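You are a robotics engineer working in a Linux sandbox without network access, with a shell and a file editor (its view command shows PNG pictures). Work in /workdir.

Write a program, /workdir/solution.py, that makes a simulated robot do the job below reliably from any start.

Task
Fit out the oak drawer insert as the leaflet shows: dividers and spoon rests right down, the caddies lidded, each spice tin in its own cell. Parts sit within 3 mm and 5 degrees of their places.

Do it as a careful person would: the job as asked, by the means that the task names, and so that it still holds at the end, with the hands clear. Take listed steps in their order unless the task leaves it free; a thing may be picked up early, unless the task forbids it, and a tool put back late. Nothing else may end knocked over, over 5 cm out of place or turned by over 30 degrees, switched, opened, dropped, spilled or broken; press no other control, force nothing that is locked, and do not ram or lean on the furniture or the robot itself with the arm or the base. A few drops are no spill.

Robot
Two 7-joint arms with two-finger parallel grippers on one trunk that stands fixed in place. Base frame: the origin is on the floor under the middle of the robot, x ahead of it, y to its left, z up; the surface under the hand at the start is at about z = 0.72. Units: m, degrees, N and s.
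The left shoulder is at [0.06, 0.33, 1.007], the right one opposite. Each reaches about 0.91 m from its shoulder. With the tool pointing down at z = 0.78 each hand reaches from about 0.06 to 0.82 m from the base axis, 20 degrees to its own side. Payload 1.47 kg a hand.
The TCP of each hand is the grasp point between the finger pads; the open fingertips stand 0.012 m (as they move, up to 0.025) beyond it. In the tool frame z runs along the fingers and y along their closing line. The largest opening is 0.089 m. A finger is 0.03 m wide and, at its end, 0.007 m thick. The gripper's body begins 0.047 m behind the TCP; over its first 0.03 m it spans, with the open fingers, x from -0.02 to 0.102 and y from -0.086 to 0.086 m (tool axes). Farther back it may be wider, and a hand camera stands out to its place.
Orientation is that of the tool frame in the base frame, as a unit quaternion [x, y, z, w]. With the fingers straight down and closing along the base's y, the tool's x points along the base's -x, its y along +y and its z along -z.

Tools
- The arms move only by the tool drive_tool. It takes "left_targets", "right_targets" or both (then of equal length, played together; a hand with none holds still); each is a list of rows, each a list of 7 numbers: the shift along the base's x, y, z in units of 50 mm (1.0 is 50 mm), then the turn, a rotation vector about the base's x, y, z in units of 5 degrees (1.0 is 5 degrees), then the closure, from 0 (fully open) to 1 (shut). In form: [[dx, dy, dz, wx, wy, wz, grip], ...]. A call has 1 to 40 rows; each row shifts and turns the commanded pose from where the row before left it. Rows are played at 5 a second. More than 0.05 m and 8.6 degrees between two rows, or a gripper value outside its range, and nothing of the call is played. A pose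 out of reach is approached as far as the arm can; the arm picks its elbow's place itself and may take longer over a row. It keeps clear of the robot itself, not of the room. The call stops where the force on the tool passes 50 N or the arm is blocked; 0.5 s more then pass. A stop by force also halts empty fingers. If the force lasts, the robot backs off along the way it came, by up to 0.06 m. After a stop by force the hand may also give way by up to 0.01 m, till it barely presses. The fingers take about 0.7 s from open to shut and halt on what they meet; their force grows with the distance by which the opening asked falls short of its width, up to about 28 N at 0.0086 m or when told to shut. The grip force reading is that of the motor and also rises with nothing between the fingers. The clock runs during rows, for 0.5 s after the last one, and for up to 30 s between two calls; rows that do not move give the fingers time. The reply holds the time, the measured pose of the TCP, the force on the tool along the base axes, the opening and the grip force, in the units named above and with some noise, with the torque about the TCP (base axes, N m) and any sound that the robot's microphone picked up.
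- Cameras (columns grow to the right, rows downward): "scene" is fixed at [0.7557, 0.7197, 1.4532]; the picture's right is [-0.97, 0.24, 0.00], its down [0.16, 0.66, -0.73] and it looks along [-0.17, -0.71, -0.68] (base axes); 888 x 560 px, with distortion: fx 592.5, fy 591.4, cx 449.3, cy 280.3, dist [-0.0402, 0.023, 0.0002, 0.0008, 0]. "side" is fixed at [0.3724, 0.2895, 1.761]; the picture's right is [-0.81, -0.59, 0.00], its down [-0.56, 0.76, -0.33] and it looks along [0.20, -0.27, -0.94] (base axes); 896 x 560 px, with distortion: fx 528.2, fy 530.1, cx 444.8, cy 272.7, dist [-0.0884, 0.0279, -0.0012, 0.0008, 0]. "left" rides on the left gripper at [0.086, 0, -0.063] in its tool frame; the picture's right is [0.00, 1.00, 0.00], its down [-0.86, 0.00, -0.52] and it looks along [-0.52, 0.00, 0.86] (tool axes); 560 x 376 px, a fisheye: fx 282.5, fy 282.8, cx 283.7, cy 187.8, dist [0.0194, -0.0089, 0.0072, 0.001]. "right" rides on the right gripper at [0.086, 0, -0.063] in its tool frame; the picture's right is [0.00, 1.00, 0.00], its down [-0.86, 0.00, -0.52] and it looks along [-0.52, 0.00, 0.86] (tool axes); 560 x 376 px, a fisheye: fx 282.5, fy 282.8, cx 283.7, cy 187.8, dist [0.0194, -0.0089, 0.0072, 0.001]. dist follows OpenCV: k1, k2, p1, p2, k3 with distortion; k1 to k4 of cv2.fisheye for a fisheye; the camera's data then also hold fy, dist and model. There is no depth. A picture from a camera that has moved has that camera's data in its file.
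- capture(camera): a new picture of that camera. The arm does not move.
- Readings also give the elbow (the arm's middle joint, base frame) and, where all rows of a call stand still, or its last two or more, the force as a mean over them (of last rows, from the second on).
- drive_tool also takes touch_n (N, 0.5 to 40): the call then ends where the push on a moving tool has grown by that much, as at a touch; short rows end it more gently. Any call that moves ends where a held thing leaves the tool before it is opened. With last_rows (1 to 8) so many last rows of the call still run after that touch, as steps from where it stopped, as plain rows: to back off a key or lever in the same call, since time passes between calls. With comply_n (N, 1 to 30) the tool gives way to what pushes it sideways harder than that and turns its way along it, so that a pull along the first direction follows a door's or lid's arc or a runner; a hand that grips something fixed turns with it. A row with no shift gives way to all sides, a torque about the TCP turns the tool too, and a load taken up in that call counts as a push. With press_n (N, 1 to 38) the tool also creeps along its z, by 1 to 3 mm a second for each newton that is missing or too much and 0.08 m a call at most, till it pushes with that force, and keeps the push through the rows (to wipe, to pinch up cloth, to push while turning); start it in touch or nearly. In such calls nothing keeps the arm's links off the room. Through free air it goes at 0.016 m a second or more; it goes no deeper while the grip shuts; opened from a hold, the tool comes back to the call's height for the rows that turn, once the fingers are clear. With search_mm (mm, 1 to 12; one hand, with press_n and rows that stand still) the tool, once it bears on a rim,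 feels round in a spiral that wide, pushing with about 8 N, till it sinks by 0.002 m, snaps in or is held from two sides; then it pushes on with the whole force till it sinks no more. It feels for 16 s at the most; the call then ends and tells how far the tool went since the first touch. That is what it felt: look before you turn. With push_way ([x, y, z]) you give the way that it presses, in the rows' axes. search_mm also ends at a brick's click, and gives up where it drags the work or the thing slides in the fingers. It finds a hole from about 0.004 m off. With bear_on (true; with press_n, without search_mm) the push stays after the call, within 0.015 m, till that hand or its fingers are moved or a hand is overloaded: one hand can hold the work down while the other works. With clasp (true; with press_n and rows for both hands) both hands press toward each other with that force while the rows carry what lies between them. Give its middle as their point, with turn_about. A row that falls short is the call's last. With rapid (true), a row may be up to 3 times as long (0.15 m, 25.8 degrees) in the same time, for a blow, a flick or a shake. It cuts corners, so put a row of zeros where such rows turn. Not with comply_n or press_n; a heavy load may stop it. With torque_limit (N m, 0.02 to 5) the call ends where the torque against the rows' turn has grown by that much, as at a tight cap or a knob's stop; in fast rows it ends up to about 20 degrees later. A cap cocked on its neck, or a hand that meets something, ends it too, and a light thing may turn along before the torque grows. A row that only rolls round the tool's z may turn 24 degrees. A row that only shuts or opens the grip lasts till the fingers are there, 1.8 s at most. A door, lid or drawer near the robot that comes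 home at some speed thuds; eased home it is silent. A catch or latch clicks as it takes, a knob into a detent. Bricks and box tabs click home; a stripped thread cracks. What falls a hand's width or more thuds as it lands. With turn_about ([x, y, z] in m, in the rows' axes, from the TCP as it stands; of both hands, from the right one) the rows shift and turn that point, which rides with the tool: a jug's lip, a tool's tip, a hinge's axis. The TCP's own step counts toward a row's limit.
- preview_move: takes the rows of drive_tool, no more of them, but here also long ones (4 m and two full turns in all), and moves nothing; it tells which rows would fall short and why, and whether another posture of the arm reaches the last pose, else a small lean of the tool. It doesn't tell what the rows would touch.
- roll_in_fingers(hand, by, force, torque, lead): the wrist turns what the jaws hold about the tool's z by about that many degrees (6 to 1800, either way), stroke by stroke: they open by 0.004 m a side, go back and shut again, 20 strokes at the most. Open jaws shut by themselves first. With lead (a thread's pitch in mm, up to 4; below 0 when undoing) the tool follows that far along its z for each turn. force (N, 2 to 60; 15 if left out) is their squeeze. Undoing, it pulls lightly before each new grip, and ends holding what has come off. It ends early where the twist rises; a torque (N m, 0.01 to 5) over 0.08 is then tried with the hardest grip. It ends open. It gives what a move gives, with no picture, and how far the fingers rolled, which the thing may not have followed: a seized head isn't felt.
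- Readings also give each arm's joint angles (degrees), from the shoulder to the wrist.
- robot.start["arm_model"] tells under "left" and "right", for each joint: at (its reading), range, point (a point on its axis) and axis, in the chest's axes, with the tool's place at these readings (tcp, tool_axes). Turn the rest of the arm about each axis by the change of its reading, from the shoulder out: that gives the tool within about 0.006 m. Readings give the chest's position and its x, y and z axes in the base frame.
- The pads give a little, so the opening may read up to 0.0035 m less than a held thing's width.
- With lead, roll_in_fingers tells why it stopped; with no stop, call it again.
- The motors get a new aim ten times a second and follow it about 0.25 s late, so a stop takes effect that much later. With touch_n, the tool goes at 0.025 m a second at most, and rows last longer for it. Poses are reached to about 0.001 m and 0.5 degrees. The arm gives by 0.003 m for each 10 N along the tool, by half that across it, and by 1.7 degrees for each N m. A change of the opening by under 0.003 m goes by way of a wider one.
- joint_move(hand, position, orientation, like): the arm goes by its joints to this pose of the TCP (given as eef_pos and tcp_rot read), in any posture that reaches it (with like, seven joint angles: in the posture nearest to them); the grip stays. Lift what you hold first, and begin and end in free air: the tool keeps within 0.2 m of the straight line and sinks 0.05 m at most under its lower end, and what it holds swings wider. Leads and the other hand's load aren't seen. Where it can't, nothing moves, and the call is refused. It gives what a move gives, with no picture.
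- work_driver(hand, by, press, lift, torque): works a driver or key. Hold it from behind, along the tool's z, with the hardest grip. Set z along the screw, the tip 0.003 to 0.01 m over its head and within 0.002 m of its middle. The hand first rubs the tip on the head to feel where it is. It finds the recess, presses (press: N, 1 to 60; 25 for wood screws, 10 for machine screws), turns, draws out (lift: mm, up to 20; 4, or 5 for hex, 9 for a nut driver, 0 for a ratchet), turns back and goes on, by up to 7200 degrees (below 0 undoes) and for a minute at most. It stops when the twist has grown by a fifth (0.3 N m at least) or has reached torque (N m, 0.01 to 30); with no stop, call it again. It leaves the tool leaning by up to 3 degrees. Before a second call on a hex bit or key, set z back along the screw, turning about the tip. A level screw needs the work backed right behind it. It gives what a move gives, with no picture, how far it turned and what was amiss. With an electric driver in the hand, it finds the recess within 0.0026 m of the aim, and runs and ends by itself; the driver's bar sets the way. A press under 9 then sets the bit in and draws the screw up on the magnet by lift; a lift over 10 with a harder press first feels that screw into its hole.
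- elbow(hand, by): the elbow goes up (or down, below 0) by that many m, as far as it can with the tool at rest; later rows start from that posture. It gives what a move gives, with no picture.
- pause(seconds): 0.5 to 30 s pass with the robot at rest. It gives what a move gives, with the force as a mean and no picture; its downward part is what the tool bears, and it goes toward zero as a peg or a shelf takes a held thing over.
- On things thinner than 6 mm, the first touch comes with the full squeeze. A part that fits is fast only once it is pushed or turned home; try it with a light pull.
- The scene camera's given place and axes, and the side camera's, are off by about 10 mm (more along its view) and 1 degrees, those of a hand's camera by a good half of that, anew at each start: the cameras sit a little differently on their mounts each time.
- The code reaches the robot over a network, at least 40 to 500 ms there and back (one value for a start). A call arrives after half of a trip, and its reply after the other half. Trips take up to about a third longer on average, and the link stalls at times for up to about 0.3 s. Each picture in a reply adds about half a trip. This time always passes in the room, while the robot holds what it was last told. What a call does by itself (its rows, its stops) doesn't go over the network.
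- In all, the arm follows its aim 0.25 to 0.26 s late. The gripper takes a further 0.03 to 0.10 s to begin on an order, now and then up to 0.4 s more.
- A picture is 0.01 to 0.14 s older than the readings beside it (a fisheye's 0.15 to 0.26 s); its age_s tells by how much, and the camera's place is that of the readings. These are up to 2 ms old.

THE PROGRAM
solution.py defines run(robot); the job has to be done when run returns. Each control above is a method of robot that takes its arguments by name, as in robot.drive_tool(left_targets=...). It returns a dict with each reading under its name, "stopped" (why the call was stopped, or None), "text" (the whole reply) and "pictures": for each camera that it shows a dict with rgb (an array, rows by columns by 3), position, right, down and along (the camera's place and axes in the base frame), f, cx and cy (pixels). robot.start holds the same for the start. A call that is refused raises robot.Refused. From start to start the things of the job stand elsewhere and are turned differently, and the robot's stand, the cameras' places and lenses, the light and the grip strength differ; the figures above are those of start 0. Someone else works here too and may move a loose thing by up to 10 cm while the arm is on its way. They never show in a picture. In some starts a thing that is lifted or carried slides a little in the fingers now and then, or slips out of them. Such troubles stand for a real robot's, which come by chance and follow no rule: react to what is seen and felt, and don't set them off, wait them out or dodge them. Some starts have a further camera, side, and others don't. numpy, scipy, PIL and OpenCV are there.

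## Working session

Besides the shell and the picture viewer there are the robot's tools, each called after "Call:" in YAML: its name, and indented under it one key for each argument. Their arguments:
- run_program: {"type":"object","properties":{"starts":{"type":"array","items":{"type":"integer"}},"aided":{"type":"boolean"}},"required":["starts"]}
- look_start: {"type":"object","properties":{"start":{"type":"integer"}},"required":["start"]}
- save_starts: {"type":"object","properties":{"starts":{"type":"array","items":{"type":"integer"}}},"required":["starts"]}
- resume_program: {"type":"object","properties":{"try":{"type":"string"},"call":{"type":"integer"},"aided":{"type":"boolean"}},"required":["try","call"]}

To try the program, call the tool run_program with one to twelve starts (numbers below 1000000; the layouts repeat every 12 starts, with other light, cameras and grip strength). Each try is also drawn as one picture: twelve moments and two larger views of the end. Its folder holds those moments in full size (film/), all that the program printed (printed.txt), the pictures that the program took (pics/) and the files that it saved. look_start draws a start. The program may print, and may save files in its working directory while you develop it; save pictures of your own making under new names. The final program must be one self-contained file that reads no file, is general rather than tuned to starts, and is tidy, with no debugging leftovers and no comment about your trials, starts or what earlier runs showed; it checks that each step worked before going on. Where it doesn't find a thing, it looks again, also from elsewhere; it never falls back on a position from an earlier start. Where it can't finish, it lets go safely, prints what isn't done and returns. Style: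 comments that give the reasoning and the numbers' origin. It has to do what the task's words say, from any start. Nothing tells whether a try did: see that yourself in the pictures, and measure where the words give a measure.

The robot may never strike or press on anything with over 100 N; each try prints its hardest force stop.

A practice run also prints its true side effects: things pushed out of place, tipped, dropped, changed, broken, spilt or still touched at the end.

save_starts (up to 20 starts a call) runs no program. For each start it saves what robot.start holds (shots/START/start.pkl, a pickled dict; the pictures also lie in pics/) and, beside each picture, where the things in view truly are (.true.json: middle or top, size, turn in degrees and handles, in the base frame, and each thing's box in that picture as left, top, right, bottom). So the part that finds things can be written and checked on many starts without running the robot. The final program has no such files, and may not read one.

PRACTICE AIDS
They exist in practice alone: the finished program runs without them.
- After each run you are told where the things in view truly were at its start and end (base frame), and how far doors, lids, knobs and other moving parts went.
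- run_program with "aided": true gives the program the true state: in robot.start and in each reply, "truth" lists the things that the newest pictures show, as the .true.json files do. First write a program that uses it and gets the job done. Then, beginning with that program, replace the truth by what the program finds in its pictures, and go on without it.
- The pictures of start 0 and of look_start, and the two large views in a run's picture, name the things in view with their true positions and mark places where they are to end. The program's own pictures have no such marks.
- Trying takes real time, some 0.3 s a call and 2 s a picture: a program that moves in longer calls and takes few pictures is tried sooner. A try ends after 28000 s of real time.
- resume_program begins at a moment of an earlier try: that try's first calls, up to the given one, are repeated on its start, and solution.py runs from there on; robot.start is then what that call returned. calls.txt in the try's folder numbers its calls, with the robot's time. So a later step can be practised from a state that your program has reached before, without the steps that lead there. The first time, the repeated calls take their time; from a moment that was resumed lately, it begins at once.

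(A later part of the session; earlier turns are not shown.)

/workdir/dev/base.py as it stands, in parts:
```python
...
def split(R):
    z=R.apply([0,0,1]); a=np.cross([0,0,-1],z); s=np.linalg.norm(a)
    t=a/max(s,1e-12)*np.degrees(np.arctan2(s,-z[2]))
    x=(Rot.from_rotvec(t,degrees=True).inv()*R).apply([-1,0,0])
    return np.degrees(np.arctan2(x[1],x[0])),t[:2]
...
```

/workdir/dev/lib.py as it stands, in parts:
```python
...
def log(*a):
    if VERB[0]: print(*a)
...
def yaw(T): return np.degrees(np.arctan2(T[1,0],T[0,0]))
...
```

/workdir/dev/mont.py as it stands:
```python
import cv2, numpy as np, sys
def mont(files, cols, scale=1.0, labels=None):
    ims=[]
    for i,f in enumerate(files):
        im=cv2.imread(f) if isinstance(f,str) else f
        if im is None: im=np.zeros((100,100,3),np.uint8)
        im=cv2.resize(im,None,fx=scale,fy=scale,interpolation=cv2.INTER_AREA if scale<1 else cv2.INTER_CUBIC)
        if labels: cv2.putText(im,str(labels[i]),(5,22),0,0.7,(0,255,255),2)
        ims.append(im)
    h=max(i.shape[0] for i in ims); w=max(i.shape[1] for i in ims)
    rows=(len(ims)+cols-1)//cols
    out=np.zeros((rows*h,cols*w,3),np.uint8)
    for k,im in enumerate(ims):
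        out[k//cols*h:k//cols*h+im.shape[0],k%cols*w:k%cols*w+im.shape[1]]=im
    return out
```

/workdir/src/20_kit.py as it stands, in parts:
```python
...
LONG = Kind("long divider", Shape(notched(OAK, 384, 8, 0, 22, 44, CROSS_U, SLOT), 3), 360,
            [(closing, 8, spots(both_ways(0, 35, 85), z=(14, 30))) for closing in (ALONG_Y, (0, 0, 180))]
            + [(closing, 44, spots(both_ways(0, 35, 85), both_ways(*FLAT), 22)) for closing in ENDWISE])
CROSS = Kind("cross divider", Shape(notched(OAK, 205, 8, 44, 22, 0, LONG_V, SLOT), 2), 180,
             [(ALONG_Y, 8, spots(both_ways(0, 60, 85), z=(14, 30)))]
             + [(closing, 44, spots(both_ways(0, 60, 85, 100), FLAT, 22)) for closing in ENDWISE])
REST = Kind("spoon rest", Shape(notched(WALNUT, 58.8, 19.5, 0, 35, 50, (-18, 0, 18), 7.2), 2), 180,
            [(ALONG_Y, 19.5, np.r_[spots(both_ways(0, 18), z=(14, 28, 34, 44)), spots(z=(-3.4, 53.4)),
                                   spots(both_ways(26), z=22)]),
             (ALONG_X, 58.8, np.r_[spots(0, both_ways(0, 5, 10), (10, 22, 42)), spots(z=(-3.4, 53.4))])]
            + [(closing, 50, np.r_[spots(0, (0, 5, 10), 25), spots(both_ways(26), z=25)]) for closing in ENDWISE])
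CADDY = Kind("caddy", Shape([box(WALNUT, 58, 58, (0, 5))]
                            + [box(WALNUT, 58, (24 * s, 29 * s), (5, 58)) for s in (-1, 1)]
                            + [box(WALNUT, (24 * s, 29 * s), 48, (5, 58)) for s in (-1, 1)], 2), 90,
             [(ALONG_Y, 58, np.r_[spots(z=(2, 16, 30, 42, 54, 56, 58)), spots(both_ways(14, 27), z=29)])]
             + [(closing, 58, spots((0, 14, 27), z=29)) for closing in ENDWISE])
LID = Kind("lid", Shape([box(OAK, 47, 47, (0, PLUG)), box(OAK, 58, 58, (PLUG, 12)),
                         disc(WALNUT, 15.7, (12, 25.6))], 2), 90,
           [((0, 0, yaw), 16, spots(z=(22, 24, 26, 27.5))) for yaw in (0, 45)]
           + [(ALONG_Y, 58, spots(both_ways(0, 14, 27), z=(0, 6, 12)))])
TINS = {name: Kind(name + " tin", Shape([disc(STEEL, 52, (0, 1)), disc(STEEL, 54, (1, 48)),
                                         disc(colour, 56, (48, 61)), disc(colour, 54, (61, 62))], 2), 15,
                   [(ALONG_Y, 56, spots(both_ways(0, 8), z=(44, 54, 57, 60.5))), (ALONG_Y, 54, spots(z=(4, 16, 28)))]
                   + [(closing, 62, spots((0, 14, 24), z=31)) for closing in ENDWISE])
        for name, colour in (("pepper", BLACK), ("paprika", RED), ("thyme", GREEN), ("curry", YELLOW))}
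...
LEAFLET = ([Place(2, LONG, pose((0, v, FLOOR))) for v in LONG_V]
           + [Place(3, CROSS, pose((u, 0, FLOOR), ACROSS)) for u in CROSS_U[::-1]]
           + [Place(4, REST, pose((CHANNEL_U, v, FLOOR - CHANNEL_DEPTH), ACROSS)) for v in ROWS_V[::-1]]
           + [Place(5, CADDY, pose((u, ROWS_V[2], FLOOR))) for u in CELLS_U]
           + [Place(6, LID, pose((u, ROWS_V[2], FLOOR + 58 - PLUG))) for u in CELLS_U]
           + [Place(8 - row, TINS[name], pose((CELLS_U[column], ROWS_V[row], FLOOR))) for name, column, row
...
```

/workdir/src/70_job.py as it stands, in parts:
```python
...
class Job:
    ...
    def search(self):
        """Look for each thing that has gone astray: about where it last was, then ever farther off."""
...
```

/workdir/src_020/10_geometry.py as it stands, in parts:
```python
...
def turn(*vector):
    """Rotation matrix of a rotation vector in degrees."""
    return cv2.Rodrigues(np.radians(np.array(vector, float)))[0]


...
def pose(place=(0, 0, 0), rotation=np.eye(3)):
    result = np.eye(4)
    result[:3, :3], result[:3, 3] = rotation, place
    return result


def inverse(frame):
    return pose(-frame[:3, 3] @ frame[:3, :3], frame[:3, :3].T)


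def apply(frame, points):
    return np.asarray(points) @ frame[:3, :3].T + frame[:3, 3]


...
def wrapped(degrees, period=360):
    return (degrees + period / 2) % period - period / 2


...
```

```bash
cd /workdir; ./keeppics 021; cat > dev/end021.py <<'E'
from lib import *
# true end poses from the tool's reply: x y yaw; order: insert, 2 long, 2 cross, 3 rests, pepper, paprika, thyme, curry, 2 caddies, 2 lids
D={
91:"581 5 -98|547 10 -98|615 0 -98|573 -49 -8|563 -118 -8|664 89 -8|595 98 -8|525 109 -8|568 -83 0|559 -152 0|502 -74 0|491 -142 0|638 -92 -98|627 -162 -98|639 -91 -98|627 -162 -98",
92:"600 -10 -95|565 -6 -95|634 -13 -95|595 -65 -5|589 -133 -5|678 78 -5|609 84 -5|539 91 -5|592 -98 0|586 -167 0|524 -92 0|517 -161 0|661 -105 -95|655 -172 -5|660 -104 -95|656 -172 -95",
93:"549 -21 -94|515 -19 -94|583 -24 -94|546 -77 -4|541 -145 -4|623 68 -4|555 73 -4|486 77 -3|543 -111 0|541 -179 0|474 -106 0|471 -175 0|613 -115 -93|609 -184 -3|613 -116 -93|608 -185 -93",
94:"546 -16 -94|512 -14 -94|581 -19 -94|543 -72 -4|538 -140 -4|622 73 -4|553 77 -4|484 83 -4|542 -107 0|535 -175 0|472 -102 0|467 -169 0|609 -111 -93|606 -178 -94|609 -110 -93|606 -178 -94",
95:"571 -1 -81|537 -6 -81|605 5 -81|580 -55 9|591 -123 9|624 103 9|556 92 10|489 81 9|586 -89 0|597 -158 0|517 -100 0|529 -169 0|654 -77 -80|665 -147 -80|654 -76 -80|666 -146 -81",
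96:"571 -1 -104|538 7 -104|605 -9 -104|558 -55 -14|541 -121 -14|661 73 -14|594 90 -14|527 107 -14|550 -87 0|533 -154 0|483 -71 0|466 -138 0|618 -104 -104|602 -170 -104|618 -104 -104|602 -170 -104",
97:"565 16 -97|530 20 -96|599 12 -96|559 -39 -6|551 -107 -6|575 110 -6|644 103 -6|507 118 -7|554 -72 0|547 -141 0|486 -64 0|478 -133 0|623 -80 -96|616 -149 -97|624 -79 -96|616 -148 -97",
98:"552 9 -100|518 15 -100|586 3 -100|543 -45 -10|531 -113 -10|636 90 -10|569 102 -10|501 114 -10|537 -79 0|525 -148 0|470 -67 0|457 -136 0|606 -93 -100|593 -158 -100|606 -93 -100|592 -158 -100",
99:"577 -3 -85|543 -6 -85|611 0 -85|582 -58 5|587 -127 5|639 97 5|569 91 5|501 85 5|584 -93 0|589 -161 0|516 -99 0|521 -167 0|654 -87 -85|658 -156 -85|654 -86 -85|658 -156 -85",
100:"555 -5 -104|521 3 -104|588 -14 -104|542 -58 -14|524 -126 -14|645 70 -14|578 86 -14|512 103 -14|534 -92 0|516 -159 0|465 -75 0|448 -142 0|600 -109 -104|583 -176 -14|600 -110 -104|583 -177 -104",
101:"548 3 -97|515 7 -97|583 -1 -97|541 -52 -7|533 -120 -7|628 88 -7|561 96 -7|492 105 -7|537 -86 0|530 -154 0|469 -76 0|461 -146 0|607 -95 -97|596 -163 -8|607 -95 -97|596 -163 -98",
102:"591 12 -83|557 8 -83|626 16 -83|598 -43 7|607 -111 7|649 114 7|581 106 7|512 97 7|602 -75 0|610 -145 0|533 -84 0|541 -152 0|671 -67 -83|680 -135 -83|672 -67 -83|680 -134 -83"}
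K=[LONG]*2+[CROSS]*2+[REST]*3+[TINS[k] for k in('pepper','paprika','thyme','curry')]+[CADDY]*2+[LID]*2
def check(D):
  for s,t in D.items():
    P=np.array([r.split() for r in t.split('|')],float)
    # the insert's yaw is told to 1 degree only: take it within that from the dividers and rests
    def errs(c,y):
        I=pose((*c,0),turn(0,0,y)); return np.array([min((np.linalg.norm((I@pl.seat)[:2,3]-p[:2]),abs(wrapped(p[2]-yaw(I@pl.seat),k.period)) if k.period>15 else 0) for pl in LEAFLET if pl.kind is k) for k,p in zip(K,P[1:])])
    y=min(P[0,2]+np.linspace(-.5,.5,11),key=lambda y:(errs(P[0,:2],y)[:7,0]**2).sum())
    e=errs(P[0,:2],y); print(s,'worst %.1f mm (%s), %.1f deg'%(e[:,0].max(),K[e[:,0].argmax()].name,e[:,1].max()),e[:,0].round(1))
if __name__=='__main__': check(D)
E
cd dev; python3 end021.py; ls ../runs/021_start98; head -c 600 ../runs/021_start98/calls.txt; ls ../runs/021_start98/pics | tail -3
```

```text
91 worst 3.7 mm (lid), 0.3 deg [0.1 0.1 0.4 0.3 1.3 0.5 1.5 0.6 0.9 2.2 1.2 2.2 0.6 3.7 0.6]
92 worst 2.7 mm (lid), 0.2 deg [1.1 0.4 0.2 0.5 0.8 0.5 1.2 1.1 0.9 1.2 0.6 0.6 2.2 1.5 2.7]
93 worst 2.0 mm (paprika tin), 0.6 deg [0.5 0.9 1.2 0.3 1.1 0.1 0.5 0.8 2.  0.5 0.8 0.8 1.2 1.5 1.5]
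94 worst 2.8 mm (pepper tin), 1.0 deg [0.6 0.8 1.4 0.7 0.6 1.2 0.3 2.8 0.9 1.9 0.9 1.  2.4 0.4 2.4]
95 worst 2.6 mm (lid), 0.9 deg [0.5 0.5 0.4 0.6 0.2 0.1 1.1 0.9 1.1 0.3 1.2 1.6 0.9 2.6 1.9]
96 worst 3.1 mm (caddy), 0.1 deg [0.6 0.7 0.8 0.3 0.7 0.5 0.3 1.1 0.9 0.7 0.5 2.  3.1 2.  3.1]
97 worst 1.8 mm (lid), 0.5 deg [0.7 0.3 0.4 0.2 0.7 1.1 0.5 1.3 0.5 1.2 0.8 0.8 0.5 1.8 1.3]
98 worst 2.5 mm (caddy), 0.0 deg [0.  0.  0.6 0.5 0.3 0.6 0.6 0.6 1.  1.5 1.  2.5 1.2 2.5 1.2]
99 worst 1.4 mm (thyme tin), 0.4 deg [0.5 0.5 0.6 0.4 0.9 0.4 0.6 0.8 0.7 1.4 0.5 1.1 0.7 1.2 0.7]
100 worst 1.4 mm (lid), 0.2 deg [0.7 0.7 0.6 1.  0.5 0.4 0.8 1.  0.4 1.2 1.3 0.3 0.4 1.3 1.4]
101 worst 2.2 mm (paprika tin), 0.7 deg [1.3 0.9 0.4 0.8 0.5 1.2 0.5 0.4 2.2 1.3 1.7 2.  0.3 2.  0.3]
102 worst 3.6 mm (lid), 0.2 deg [0.3 0.7 0.6 1.3 0.7 1.2 0.8 1.9 0.5 1.  1.6 1.9 2.8 2.5 3.6]
calls.txt
film
film.png
pics
printed.txt
solution.py
1 0.9 s elbow
2 4.8 s joint_move
3 5.8 s elbow
4 9.8 s joint_move
5 10.9 s drive_tool
6 11.8 s joint_move
7 13.0 s drive_tool
8 13.7 s drive_tool
9 13.8 s capture
10 15.2 s drive_tool
11 15.9 s drive_tool
12 16.0 s capture
13 17.5 s drive_tool
14 18.2 s drive_tool
15 18.3 s capture
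16 20.4 s drive_tool
17 21.9 s drive_tool
18 22.0 s capture
19 23.4 s drive_tool
20 24.1 s drive_tool
21 24.2 s capture
22 25.8 s drive_tool
23 26.5 s drive_tool
24 26.6 s capture
25 27.4 s elbow
26 28.8 s drive_tool
27 29.5 s drive_tool
28 29.7 s capture
29 31.1 s drive_tool
30 31.8 s drive_tool
31 31.9 s capture
3750_right.png
755_left.json
755_left.png
```

```bash
cd /workdir/dev; cat > q5.py <<'E'
from lib import *
import re
for run in sys.argv[1:]:
    out=[]; seats=[]; step=''
    for l in open(f'/workdir/runs/{run}/log.txt'):
        m=re.search(r'==== (step|inspect) (\d+)',l)
        if m: step=m.group(1)[0]+m.group(2)
        m=re.search(r'accept (caddy|lid) \[ *([\d.]+) +([\d.]+) *\] \[(.*)\]',l)
        if m and float(m.group(2))<5:
            v=np.array(m.group(4).split(),float); out.append('%s%s(%.1f %.1f)'%(step+' ' if not out or last!=step else '',m.group(1)[0],*v[:2])); last=step
    print(run[-2:],' '.join(out))
E
python3 q5.py $(cd ../runs; ls -d 020_*)
```

```text
79 s7 c(-0.9 0.7) s8 c(-0.8 1.0) i5 c(-0.4 0.9) c(-1.2 0.0) s9 l(-0.2 1.0) s10 l(0.9 0.7) i6 l(-0.2 0.7) l(1.1 1.2) i7 l(-0.1 0.5) l(1.4 1.2) i8 l(-0.2 0.7) l(1.4 1.2)
80 s7 c(-0.4 -0.8) s8 c(-0.7 -0.5) i5 c(-1.1 -0.5) c(-0.4 -0.1) s9 l(0.1 0.4) s10 l(0.4 0.1) i6 l(0.6 -0.0) l(-0.1 0.2) i7 l(0.6 -0.3) l(0.2 0.0) i8 l(0.6 -0.4) l(0.1 0.1)
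81 s7 c(-1.2 1.2) s8 c(-1.9 0.0) i5 c(-2.0 -0.0) c(-1.6 1.6) s9 l(0.1 1.3) s10 l(0.2 -0.2) i6 l(0.4 -0.5) l(0.6 1.4) i7 l(0.2 -0.6) l(0.5 1.2) i8 l(0.1 -0.8) l(0.7 1.1)
82 s7 c(-0.4 0.5) s8 c(0.1 0.2) i5 c(-0.2 0.7) c(-0.0 0.0) s9 l(0.5 -0.7) s10 l(1.3 0.5) i6 l(1.0 0.7) l(0.8 -0.9) i7 l(1.0 0.6) l(0.7 -0.8) i8 l(1.0 0.7) l(0.8 -0.7)
83 s7 c(-0.4 0.1) s8 c(-0.3 -0.1) i5 c(-0.6 0.1) c(-0.5 0.2) s9 l(0.8 0.4) s10 l(0.4 1.0) i6 l(0.3 1.2) l(0.8 0.1) i7 l(0.6 1.2) l(1.0 0.1) i8 l(0.6 1.1) l(0.6 -0.0)
84 s7 c(0.0 0.1) s8 c(0.1 1.1) i5 c(0.3 0.3) c(-0.4 0.1) s9 l(-0.3 2.2) s10 l(0.8 0.1) i6 l(0.1 1.7) l(0.6 0.4) i7 l(0.2 1.8) l(0.6 0.3) i8 l(0.3 1.7) l(0.1 -0.5)
85 s7 c(-0.5 0.6) s8 c(-1.2 -0.9) i5 c(-0.9 0.6) c(-1.7 -1.2) s9 l(-0.2 1.0) s10 l(0.0 -0.5) i6 l(0.2 -0.6) l(-0.1 0.9) i7 l(0.1 -0.6) l(-0.0 0.9) i8 l(0.0 -1.0) l(0.4 0.8)
86 s7 c(-0.1 1.1) s8 c(-0.5 -0.5) i5 c(0.3 1.2) c(-1.1 -0.6) s9 l(0.7 -0.5) s10 l(-0.3 -0.4) i6 l(0.9 -0.7) l(-0.3 -1.0) i7 l(0.8 -1.0) l(-0.4 -1.1) i8 l(0.5 -1.1) l(-0.6 -0.7)
87 s7 c(0.1 1.2) s8 c(0.1 -0.2) i5 c(-0.8 -0.2) c(0.0 1.7) s9 l(-0.0 -0.9)
88 s7 c(-1.2 1.2) s8 c(-0.3 0.3) i5 c(-1.1 1.1) c(-0.6 0.2) s9 l(1.0 0.0) s10 l(0.5 0.9) i6 l(1.5 0.5) l(0.3 1.2) i7 l(1.6 0.2) l(0.6 1.3) i8 l(1.5 0.3) l(0.8 1.1)
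89 s7 c(-0.1 0.8) s8 c(-0.5 0.8) i5 c(-1.6 0.7) c(-1.1 0.7) s9 l(0.6 -0.1) s10 l(-0.1 0.7) i6 l(-0.1 0.3) l(0.8 -0.0) i7 l(-0.1 -0.0) l(0.6 0.2) i8 l(-0.1 -0.0) l(0.7 0.1)
90 s7 c(-0.8 1.4) s8 c(-0.0 0.7) i5 c(-0.7 1.2) c(-0.6 0.6) s9 l(0.6 0.6) s10 l(-0.3 -0.4) i6 l(0.2 0.3) l(0.7 0.2) i7 l(-0.0 0.2) l(0.8 0.2) i8 l(0.1 0.2) l(0.7 0.4)
```

```bash
cd /workdir/dev; cat > q6.py <<'E'
from end021 import *
def signed(D):
  A=[]
  for s,t in D.items():
    P=np.array([r.split() for r in t.split('|')],float)
    def errs(c,y):
        I=pose((*c,0),turn(0,0,y)); return np.array([min((apply(inverse(I),[*p[:2],0])[:2]-pl.seat[:2,3] for pl in LEAFLET if pl.kind is k),key=np.linalg.norm) for k,p in zip(K,P[1:])])
    c,y=min((((P[0,:2]+d),P[0,2]+dy) for dy in np.linspace(-.5,.5,11) for d in itertools.product(np.linspace(-.5,.5,5),repeat=2)),key=lambda a:(errs(*a)[:7]**2).sum())
    e=errs(c,y); A.append(e); print(s,'tins',e[7:11].round(1).tolist(),'cad',e[11:13].round(1).tolist(),'lid',e[13:].round(1).tolist())
  A=np.array(A); print('mean',A.mean(0).round(1).tolist()); print('sd',A.std(0).round(1).tolist())
if __name__=='__main__': signed(D)
E
python3 q6.py; cd ..; for s in 80 84; do grep -vE 'candidate|proposals|truth' runs/020_start$s/log.txt | awk '/==== step (7|9) /{f=1} /accept (caddy|lid) \[[0-2]\./{if(f)print; f=0} f' | awk '/hand fit/{g=1} g{print} /accept/{g=0}' | sed -e 's/array(//g; s/ cpu[0-9]*//; s/^ *[0-9.]* //; s/  */ /g; s/ j\[[^]]*\]//g; s/> l .* r /> /; s/stopped in row.*/touch/' | cut -c1-110; done | head -64
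```

```text
91 tins [[-0.3, -0.1], [0.3, 0.9], [0.3, 2.3], [0.2, 1.2]] cad [[-1.5, 1.4], [0.4, 0.7]] lid [[-2.6, 2.3], [0.4, 0.7]]
92 tins [[-0.9, 0.2], [-0.6, 0.6], [-0.6, 0.9], [-0.2, 0.3]] cad [[-0.3, 0.5], [-2.0, 0.8]] lid [[-1.2, -0.6], [-2.1, 1.7]]
93 tins [[0.2, -0.4], [-0.8, 1.9], [-0.5, -0.5], [-0.4, 0.8]] cad [[-0.2, 0.7], [-0.1, 1.1]] lid [[0.8, 0.8], [1.0, 0.1]]
94 tins [[1.1, 1.8], [0.4, -0.4], [1.0, 0.6], [-0.8, 0.3]] cad [[0.4, -0.1], [-1.5, 1.6]] lid [[-0.6, -0.1], [-1.5, 1.6]]
95 tins [[-0.0, 0.5], [0.8, 0.3], [-0.2, -0.4], [0.8, 0.4]] cad [[-1.0, 0.5], [0.9, 0.2]] lid [[-2.0, 0.7], [0.0, 1.3]]
96 tins [[-1.2, 0.3], [-1.0, 0.1], [-0.4, 0.4], [-0.2, 0.2]] cad [[-1.2, 1.4], [-2.3, 1.9]] lid [[-1.2, 1.4], [-2.3, 1.9]]
97 tins [[-0.6, -0.7], [-0.3, 0.2], [-0.9, -0.2], [-0.4, -0.3]] cad [[-0.5, -0.2], [-0.1, 0.6]] lid [[-1.6, 0.7], [-1.1, 0.5]]
98 tins [[-0.2, 0.3], [0.8, 0.4], [-0.4, 1.2], [0.8, 0.4]] cad [[1.6, 1.6], [-1.1, 0.1]] lid [[1.6, 1.6], [-0.9, -0.9]]
99 tins [[0.8, -0.6], [-0.1, -1.2], [1.2, 0.1], [0.3, -0.5]] cad [[0.5, 0.6], [0.6, -1.1]] lid [[-0.5, 0.7], [0.6, -1.1]]
100 tins [[-0.2, 0.9], [0.1, -0.1], [0.2, -1.1], [0.3, -1.2]] cad [[0.0, 0.1], [0.2, 0.0]] lid [[1.0, 0.3], [1.1, 0.3]]
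101 tins [[-0.0, -0.3], [-0.7, 1.3], [-1.4, -0.0], [0.0, 0.8]] cad [[0.1, 1.3], [-0.0, -1.1]] lid [[0.1, 1.3], [-0.0, -1.1]]
102 tins [[-1.9, 0.1], [-0.4, -0.2], [-1.1, -0.5], [-1.6, -0.6]] cad [[-1.6, 0.6], [-2.1, 1.5]] lid [[-1.5, 1.6], [-3.0, 1.6]]
mean [[-0.0, -0.1], [-0.0, -0.1], [0.2, 0.2], [-0.0, 0.1], [-0.1, -0.1], [0.0, 0.1], [-0.0, -0.0], [-0.3, 0.2], [-0.1, 0.3], [-0.2, 0.2], [-0.1, 0.2], [-0.3, 0.7], [-0.6, 0.5], [-0.6, 0.9], [-0.7, 0.6]]
sd [[0.2, 0.4], [0.4, 0.3], [0.4, 0.3], [0.3, 0.4], [0.3, 0.6], [0.4, 0.4], [0.3, 0.6], [0.8, 0.7], [0.6, 0.8], [0.7, 0.9], [0.7, 0.7], [0.9, 0.6], [1.1, 0.9], [1.2, 0.8], [1.3, 1.1]]
c481 hand fit 0.66 1.5 [-0.9 -0. 0.9 0. -0.4 0. ]
c482 > [661.3, -106.1, 848.4] o57.9/26 F[-1, 0, 0] 
c482 settle [-1.51, 1.3, -0.05, 0.01, 0.22, 0.03]
c483 > [660.2, -105.0, 849.2] o57.9/26 F[0, 0, -1] 
c483 settle [-0.32, 0.1, -0.85, -0.07, 0.14, 0.03]
c484 > [659.6, -104.4, 804.1] o57.9/25 F[-1, 0, 0] 
c484 settle [0.19, -0.4, 0.25, 0.01, 0.22, 0.03]
c485 > [660.3, -104.6, 802.1] o57.9/26 F[0, 0, 2] touch
c485 lowered 0.97 [0.01, -0.07, 0.75, -0.24, 0.2, -0.03] [[ 0.3, -0.1, 1.9])]
c486 > [660.2, -104.6, 801.9] o63.2/0 F[-1, 1, 0] 
c487 > [660.0, -104.5, 854.8] o63.2/0 F[0, 0, 0] 
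c488 > [660.0, -104.5, 854.8] o88.6/0 F[0, 0, 0] 
c489 > [660.0, -104.5, 854.7] o88.6/0 F[0, -1, 1] 
c490 measure caddy 0.65 [-0.73, 0.49, -0.0, 0.0, -0.0, -0.08]
c490 accept caddy [0.87 0.08] [-0.4 -0.8 -0. ]
c576 hand fit 0.74 1.6 [-1.5 -0. 0.3 -0. 0. 0.1]
c577 > [657.5, -104.4, 833.9] o16.2/26 F[0, -1, -1] 
c577 settle [-0.26, -0.39, -0.53, -0.15, -0.02, 0.32]
c578 > [657.9, -104.1, 823.7] o16.2/26 F[0, 0, 0] touch
c578 lowered -0.37 [0.89, 0.43, -0.65, -0.25, -0.31, 0.23] [[ 0.4, -0.2, 0.3])]
c579 > [657.7, -104.1, 823.5] o20.7/0 F[0, 0, 0] 
c580 > [657.2, -104.5, 856.0] o20.7/0 F[-2, 0, 0] 
c581 > [657.3, -104.4, 856.0] o88.2/0 F[0, 1, 0] 
c582 > [657.3, -104.4, 856.0] o88.2/0 F[0, 0, 0] 
c583 measure lid 0.65 [0.13, 0.37, 0.0, 0.0, -0.0, -0.13]
c583 accept lid [0.39 0.13] [ 0.1 0.4 -0. ]
c545 hand fit 0.65 0.5 [-0.2 0. 0.4 -0. -0.2 0. ]
c546 > [615.0, -104.8, 848.0] o58.1/25 F[0, 0, -1] 
c546 settle [1.48, 0.28, 1.1, -0.11, -0.08, 0.08]
c547 > [616.5, -105.0, 849.1] o58.1/26 F[-1, 0, 0] 
c547 settle [-0.02, 0.48, -0.0, -0.11, -0.08, 0.08]
c548 > [616.2, -104.6, 804.9] o58.1/26 F[0, 1, -1] 
c548 settle [0.28, 0.08, 0.2, -0.11, -0.08, 0.08]
c549 > [616.2, -104.5, 802.3] o58.1/25 F[0, -1, 5] 
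c549 lowered 0.26 [-0.14, 0.0, 0.2, 0.1, -0.04, -0.08] [[-0.2, -0.8, 4.7])]
c550 > [616.1, -104.5, 802.4] o63.1/0 F[0, 0, -1] 
c551 > [616.3, -104.3, 849.3] o63.1/0 F[0, 0, 0] 
c552 > [616.4, -104.3, 849.4] o88.8/0 F[0, -1, 0] 
c553 > [616.4, -104.3, 849.4] o88.8/0 F[0, -1, 1] 
c554 measure caddy 0.73 [0.08, -0.07, -0.0, -0.0, -0.0, -0.32]
c554 accept caddy [0.11 0.32] [ 0. 0.1 -0. ]
c620 hand fit 0.73 2.5 [-1.2 0. 1.7 -0. -0.9 -0. ]
c621 > [612.4, -101.8, 834.1] o15.7/25 F[0, 0, -2] 
c621 settle [-0.27, -1.72, 0.77, -0.23, 0.17, 0.08]
c622 > [612.7, -104.0, 835.3] o15.7/25 F[0, 1, 0] 
c622 settle [-0.29, 0.7, -0.41, 0.07, -0.21, 0.13]
c623 > [612.7, -103.9, 835.2] o15.7/24 F[0, 0, 0] 
c623 settle [-0.29, 0.6, -0.31, 0.07, -0.21, 0.13]
c624 > [611.4, -102.8, 835.0] o15.7/24 F[0, -1, 0] 
c624 settle [0.65, -0.71, -0.14, -0.21, 0.28, 0.08]
c625 > [612.2, -103.6, 834.8] o15.7/25 F[1, 0, -1] 
c625 settle [0.2, 0.22, 0.09, 0.03, -0.22, -0.46]
c626 > [612.7, -101.8, 826.1] o15.7/24 F[1, 1, 0] touch
c626 lowered 0.25 [0.47, 1.57, 0.22, 0.03, -0.03, -0.22] [[0.6, 1. , 0. ])]
c627 > [612.7, -101.8, 826.1] o20.6/0 F[0, -1, 1] 
c628 > [612.3, -102.1, 857.0] o20.6/0 F[-1, 0, 0] 
c629 > [612.3, -102.1, 856.8] o88.6/0 F[-1, 0, 0] 
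c630 > [612.3, -102.1, 856.8] o88.6/0 F[1, -1, 0] 
c631 measure lid 0.55 [0.22, 2.18, 0.0, -0.0, 0.0, -0.44]
c631 accept lid [2.2 0.44] [-0.3 2.2 0. ]
```

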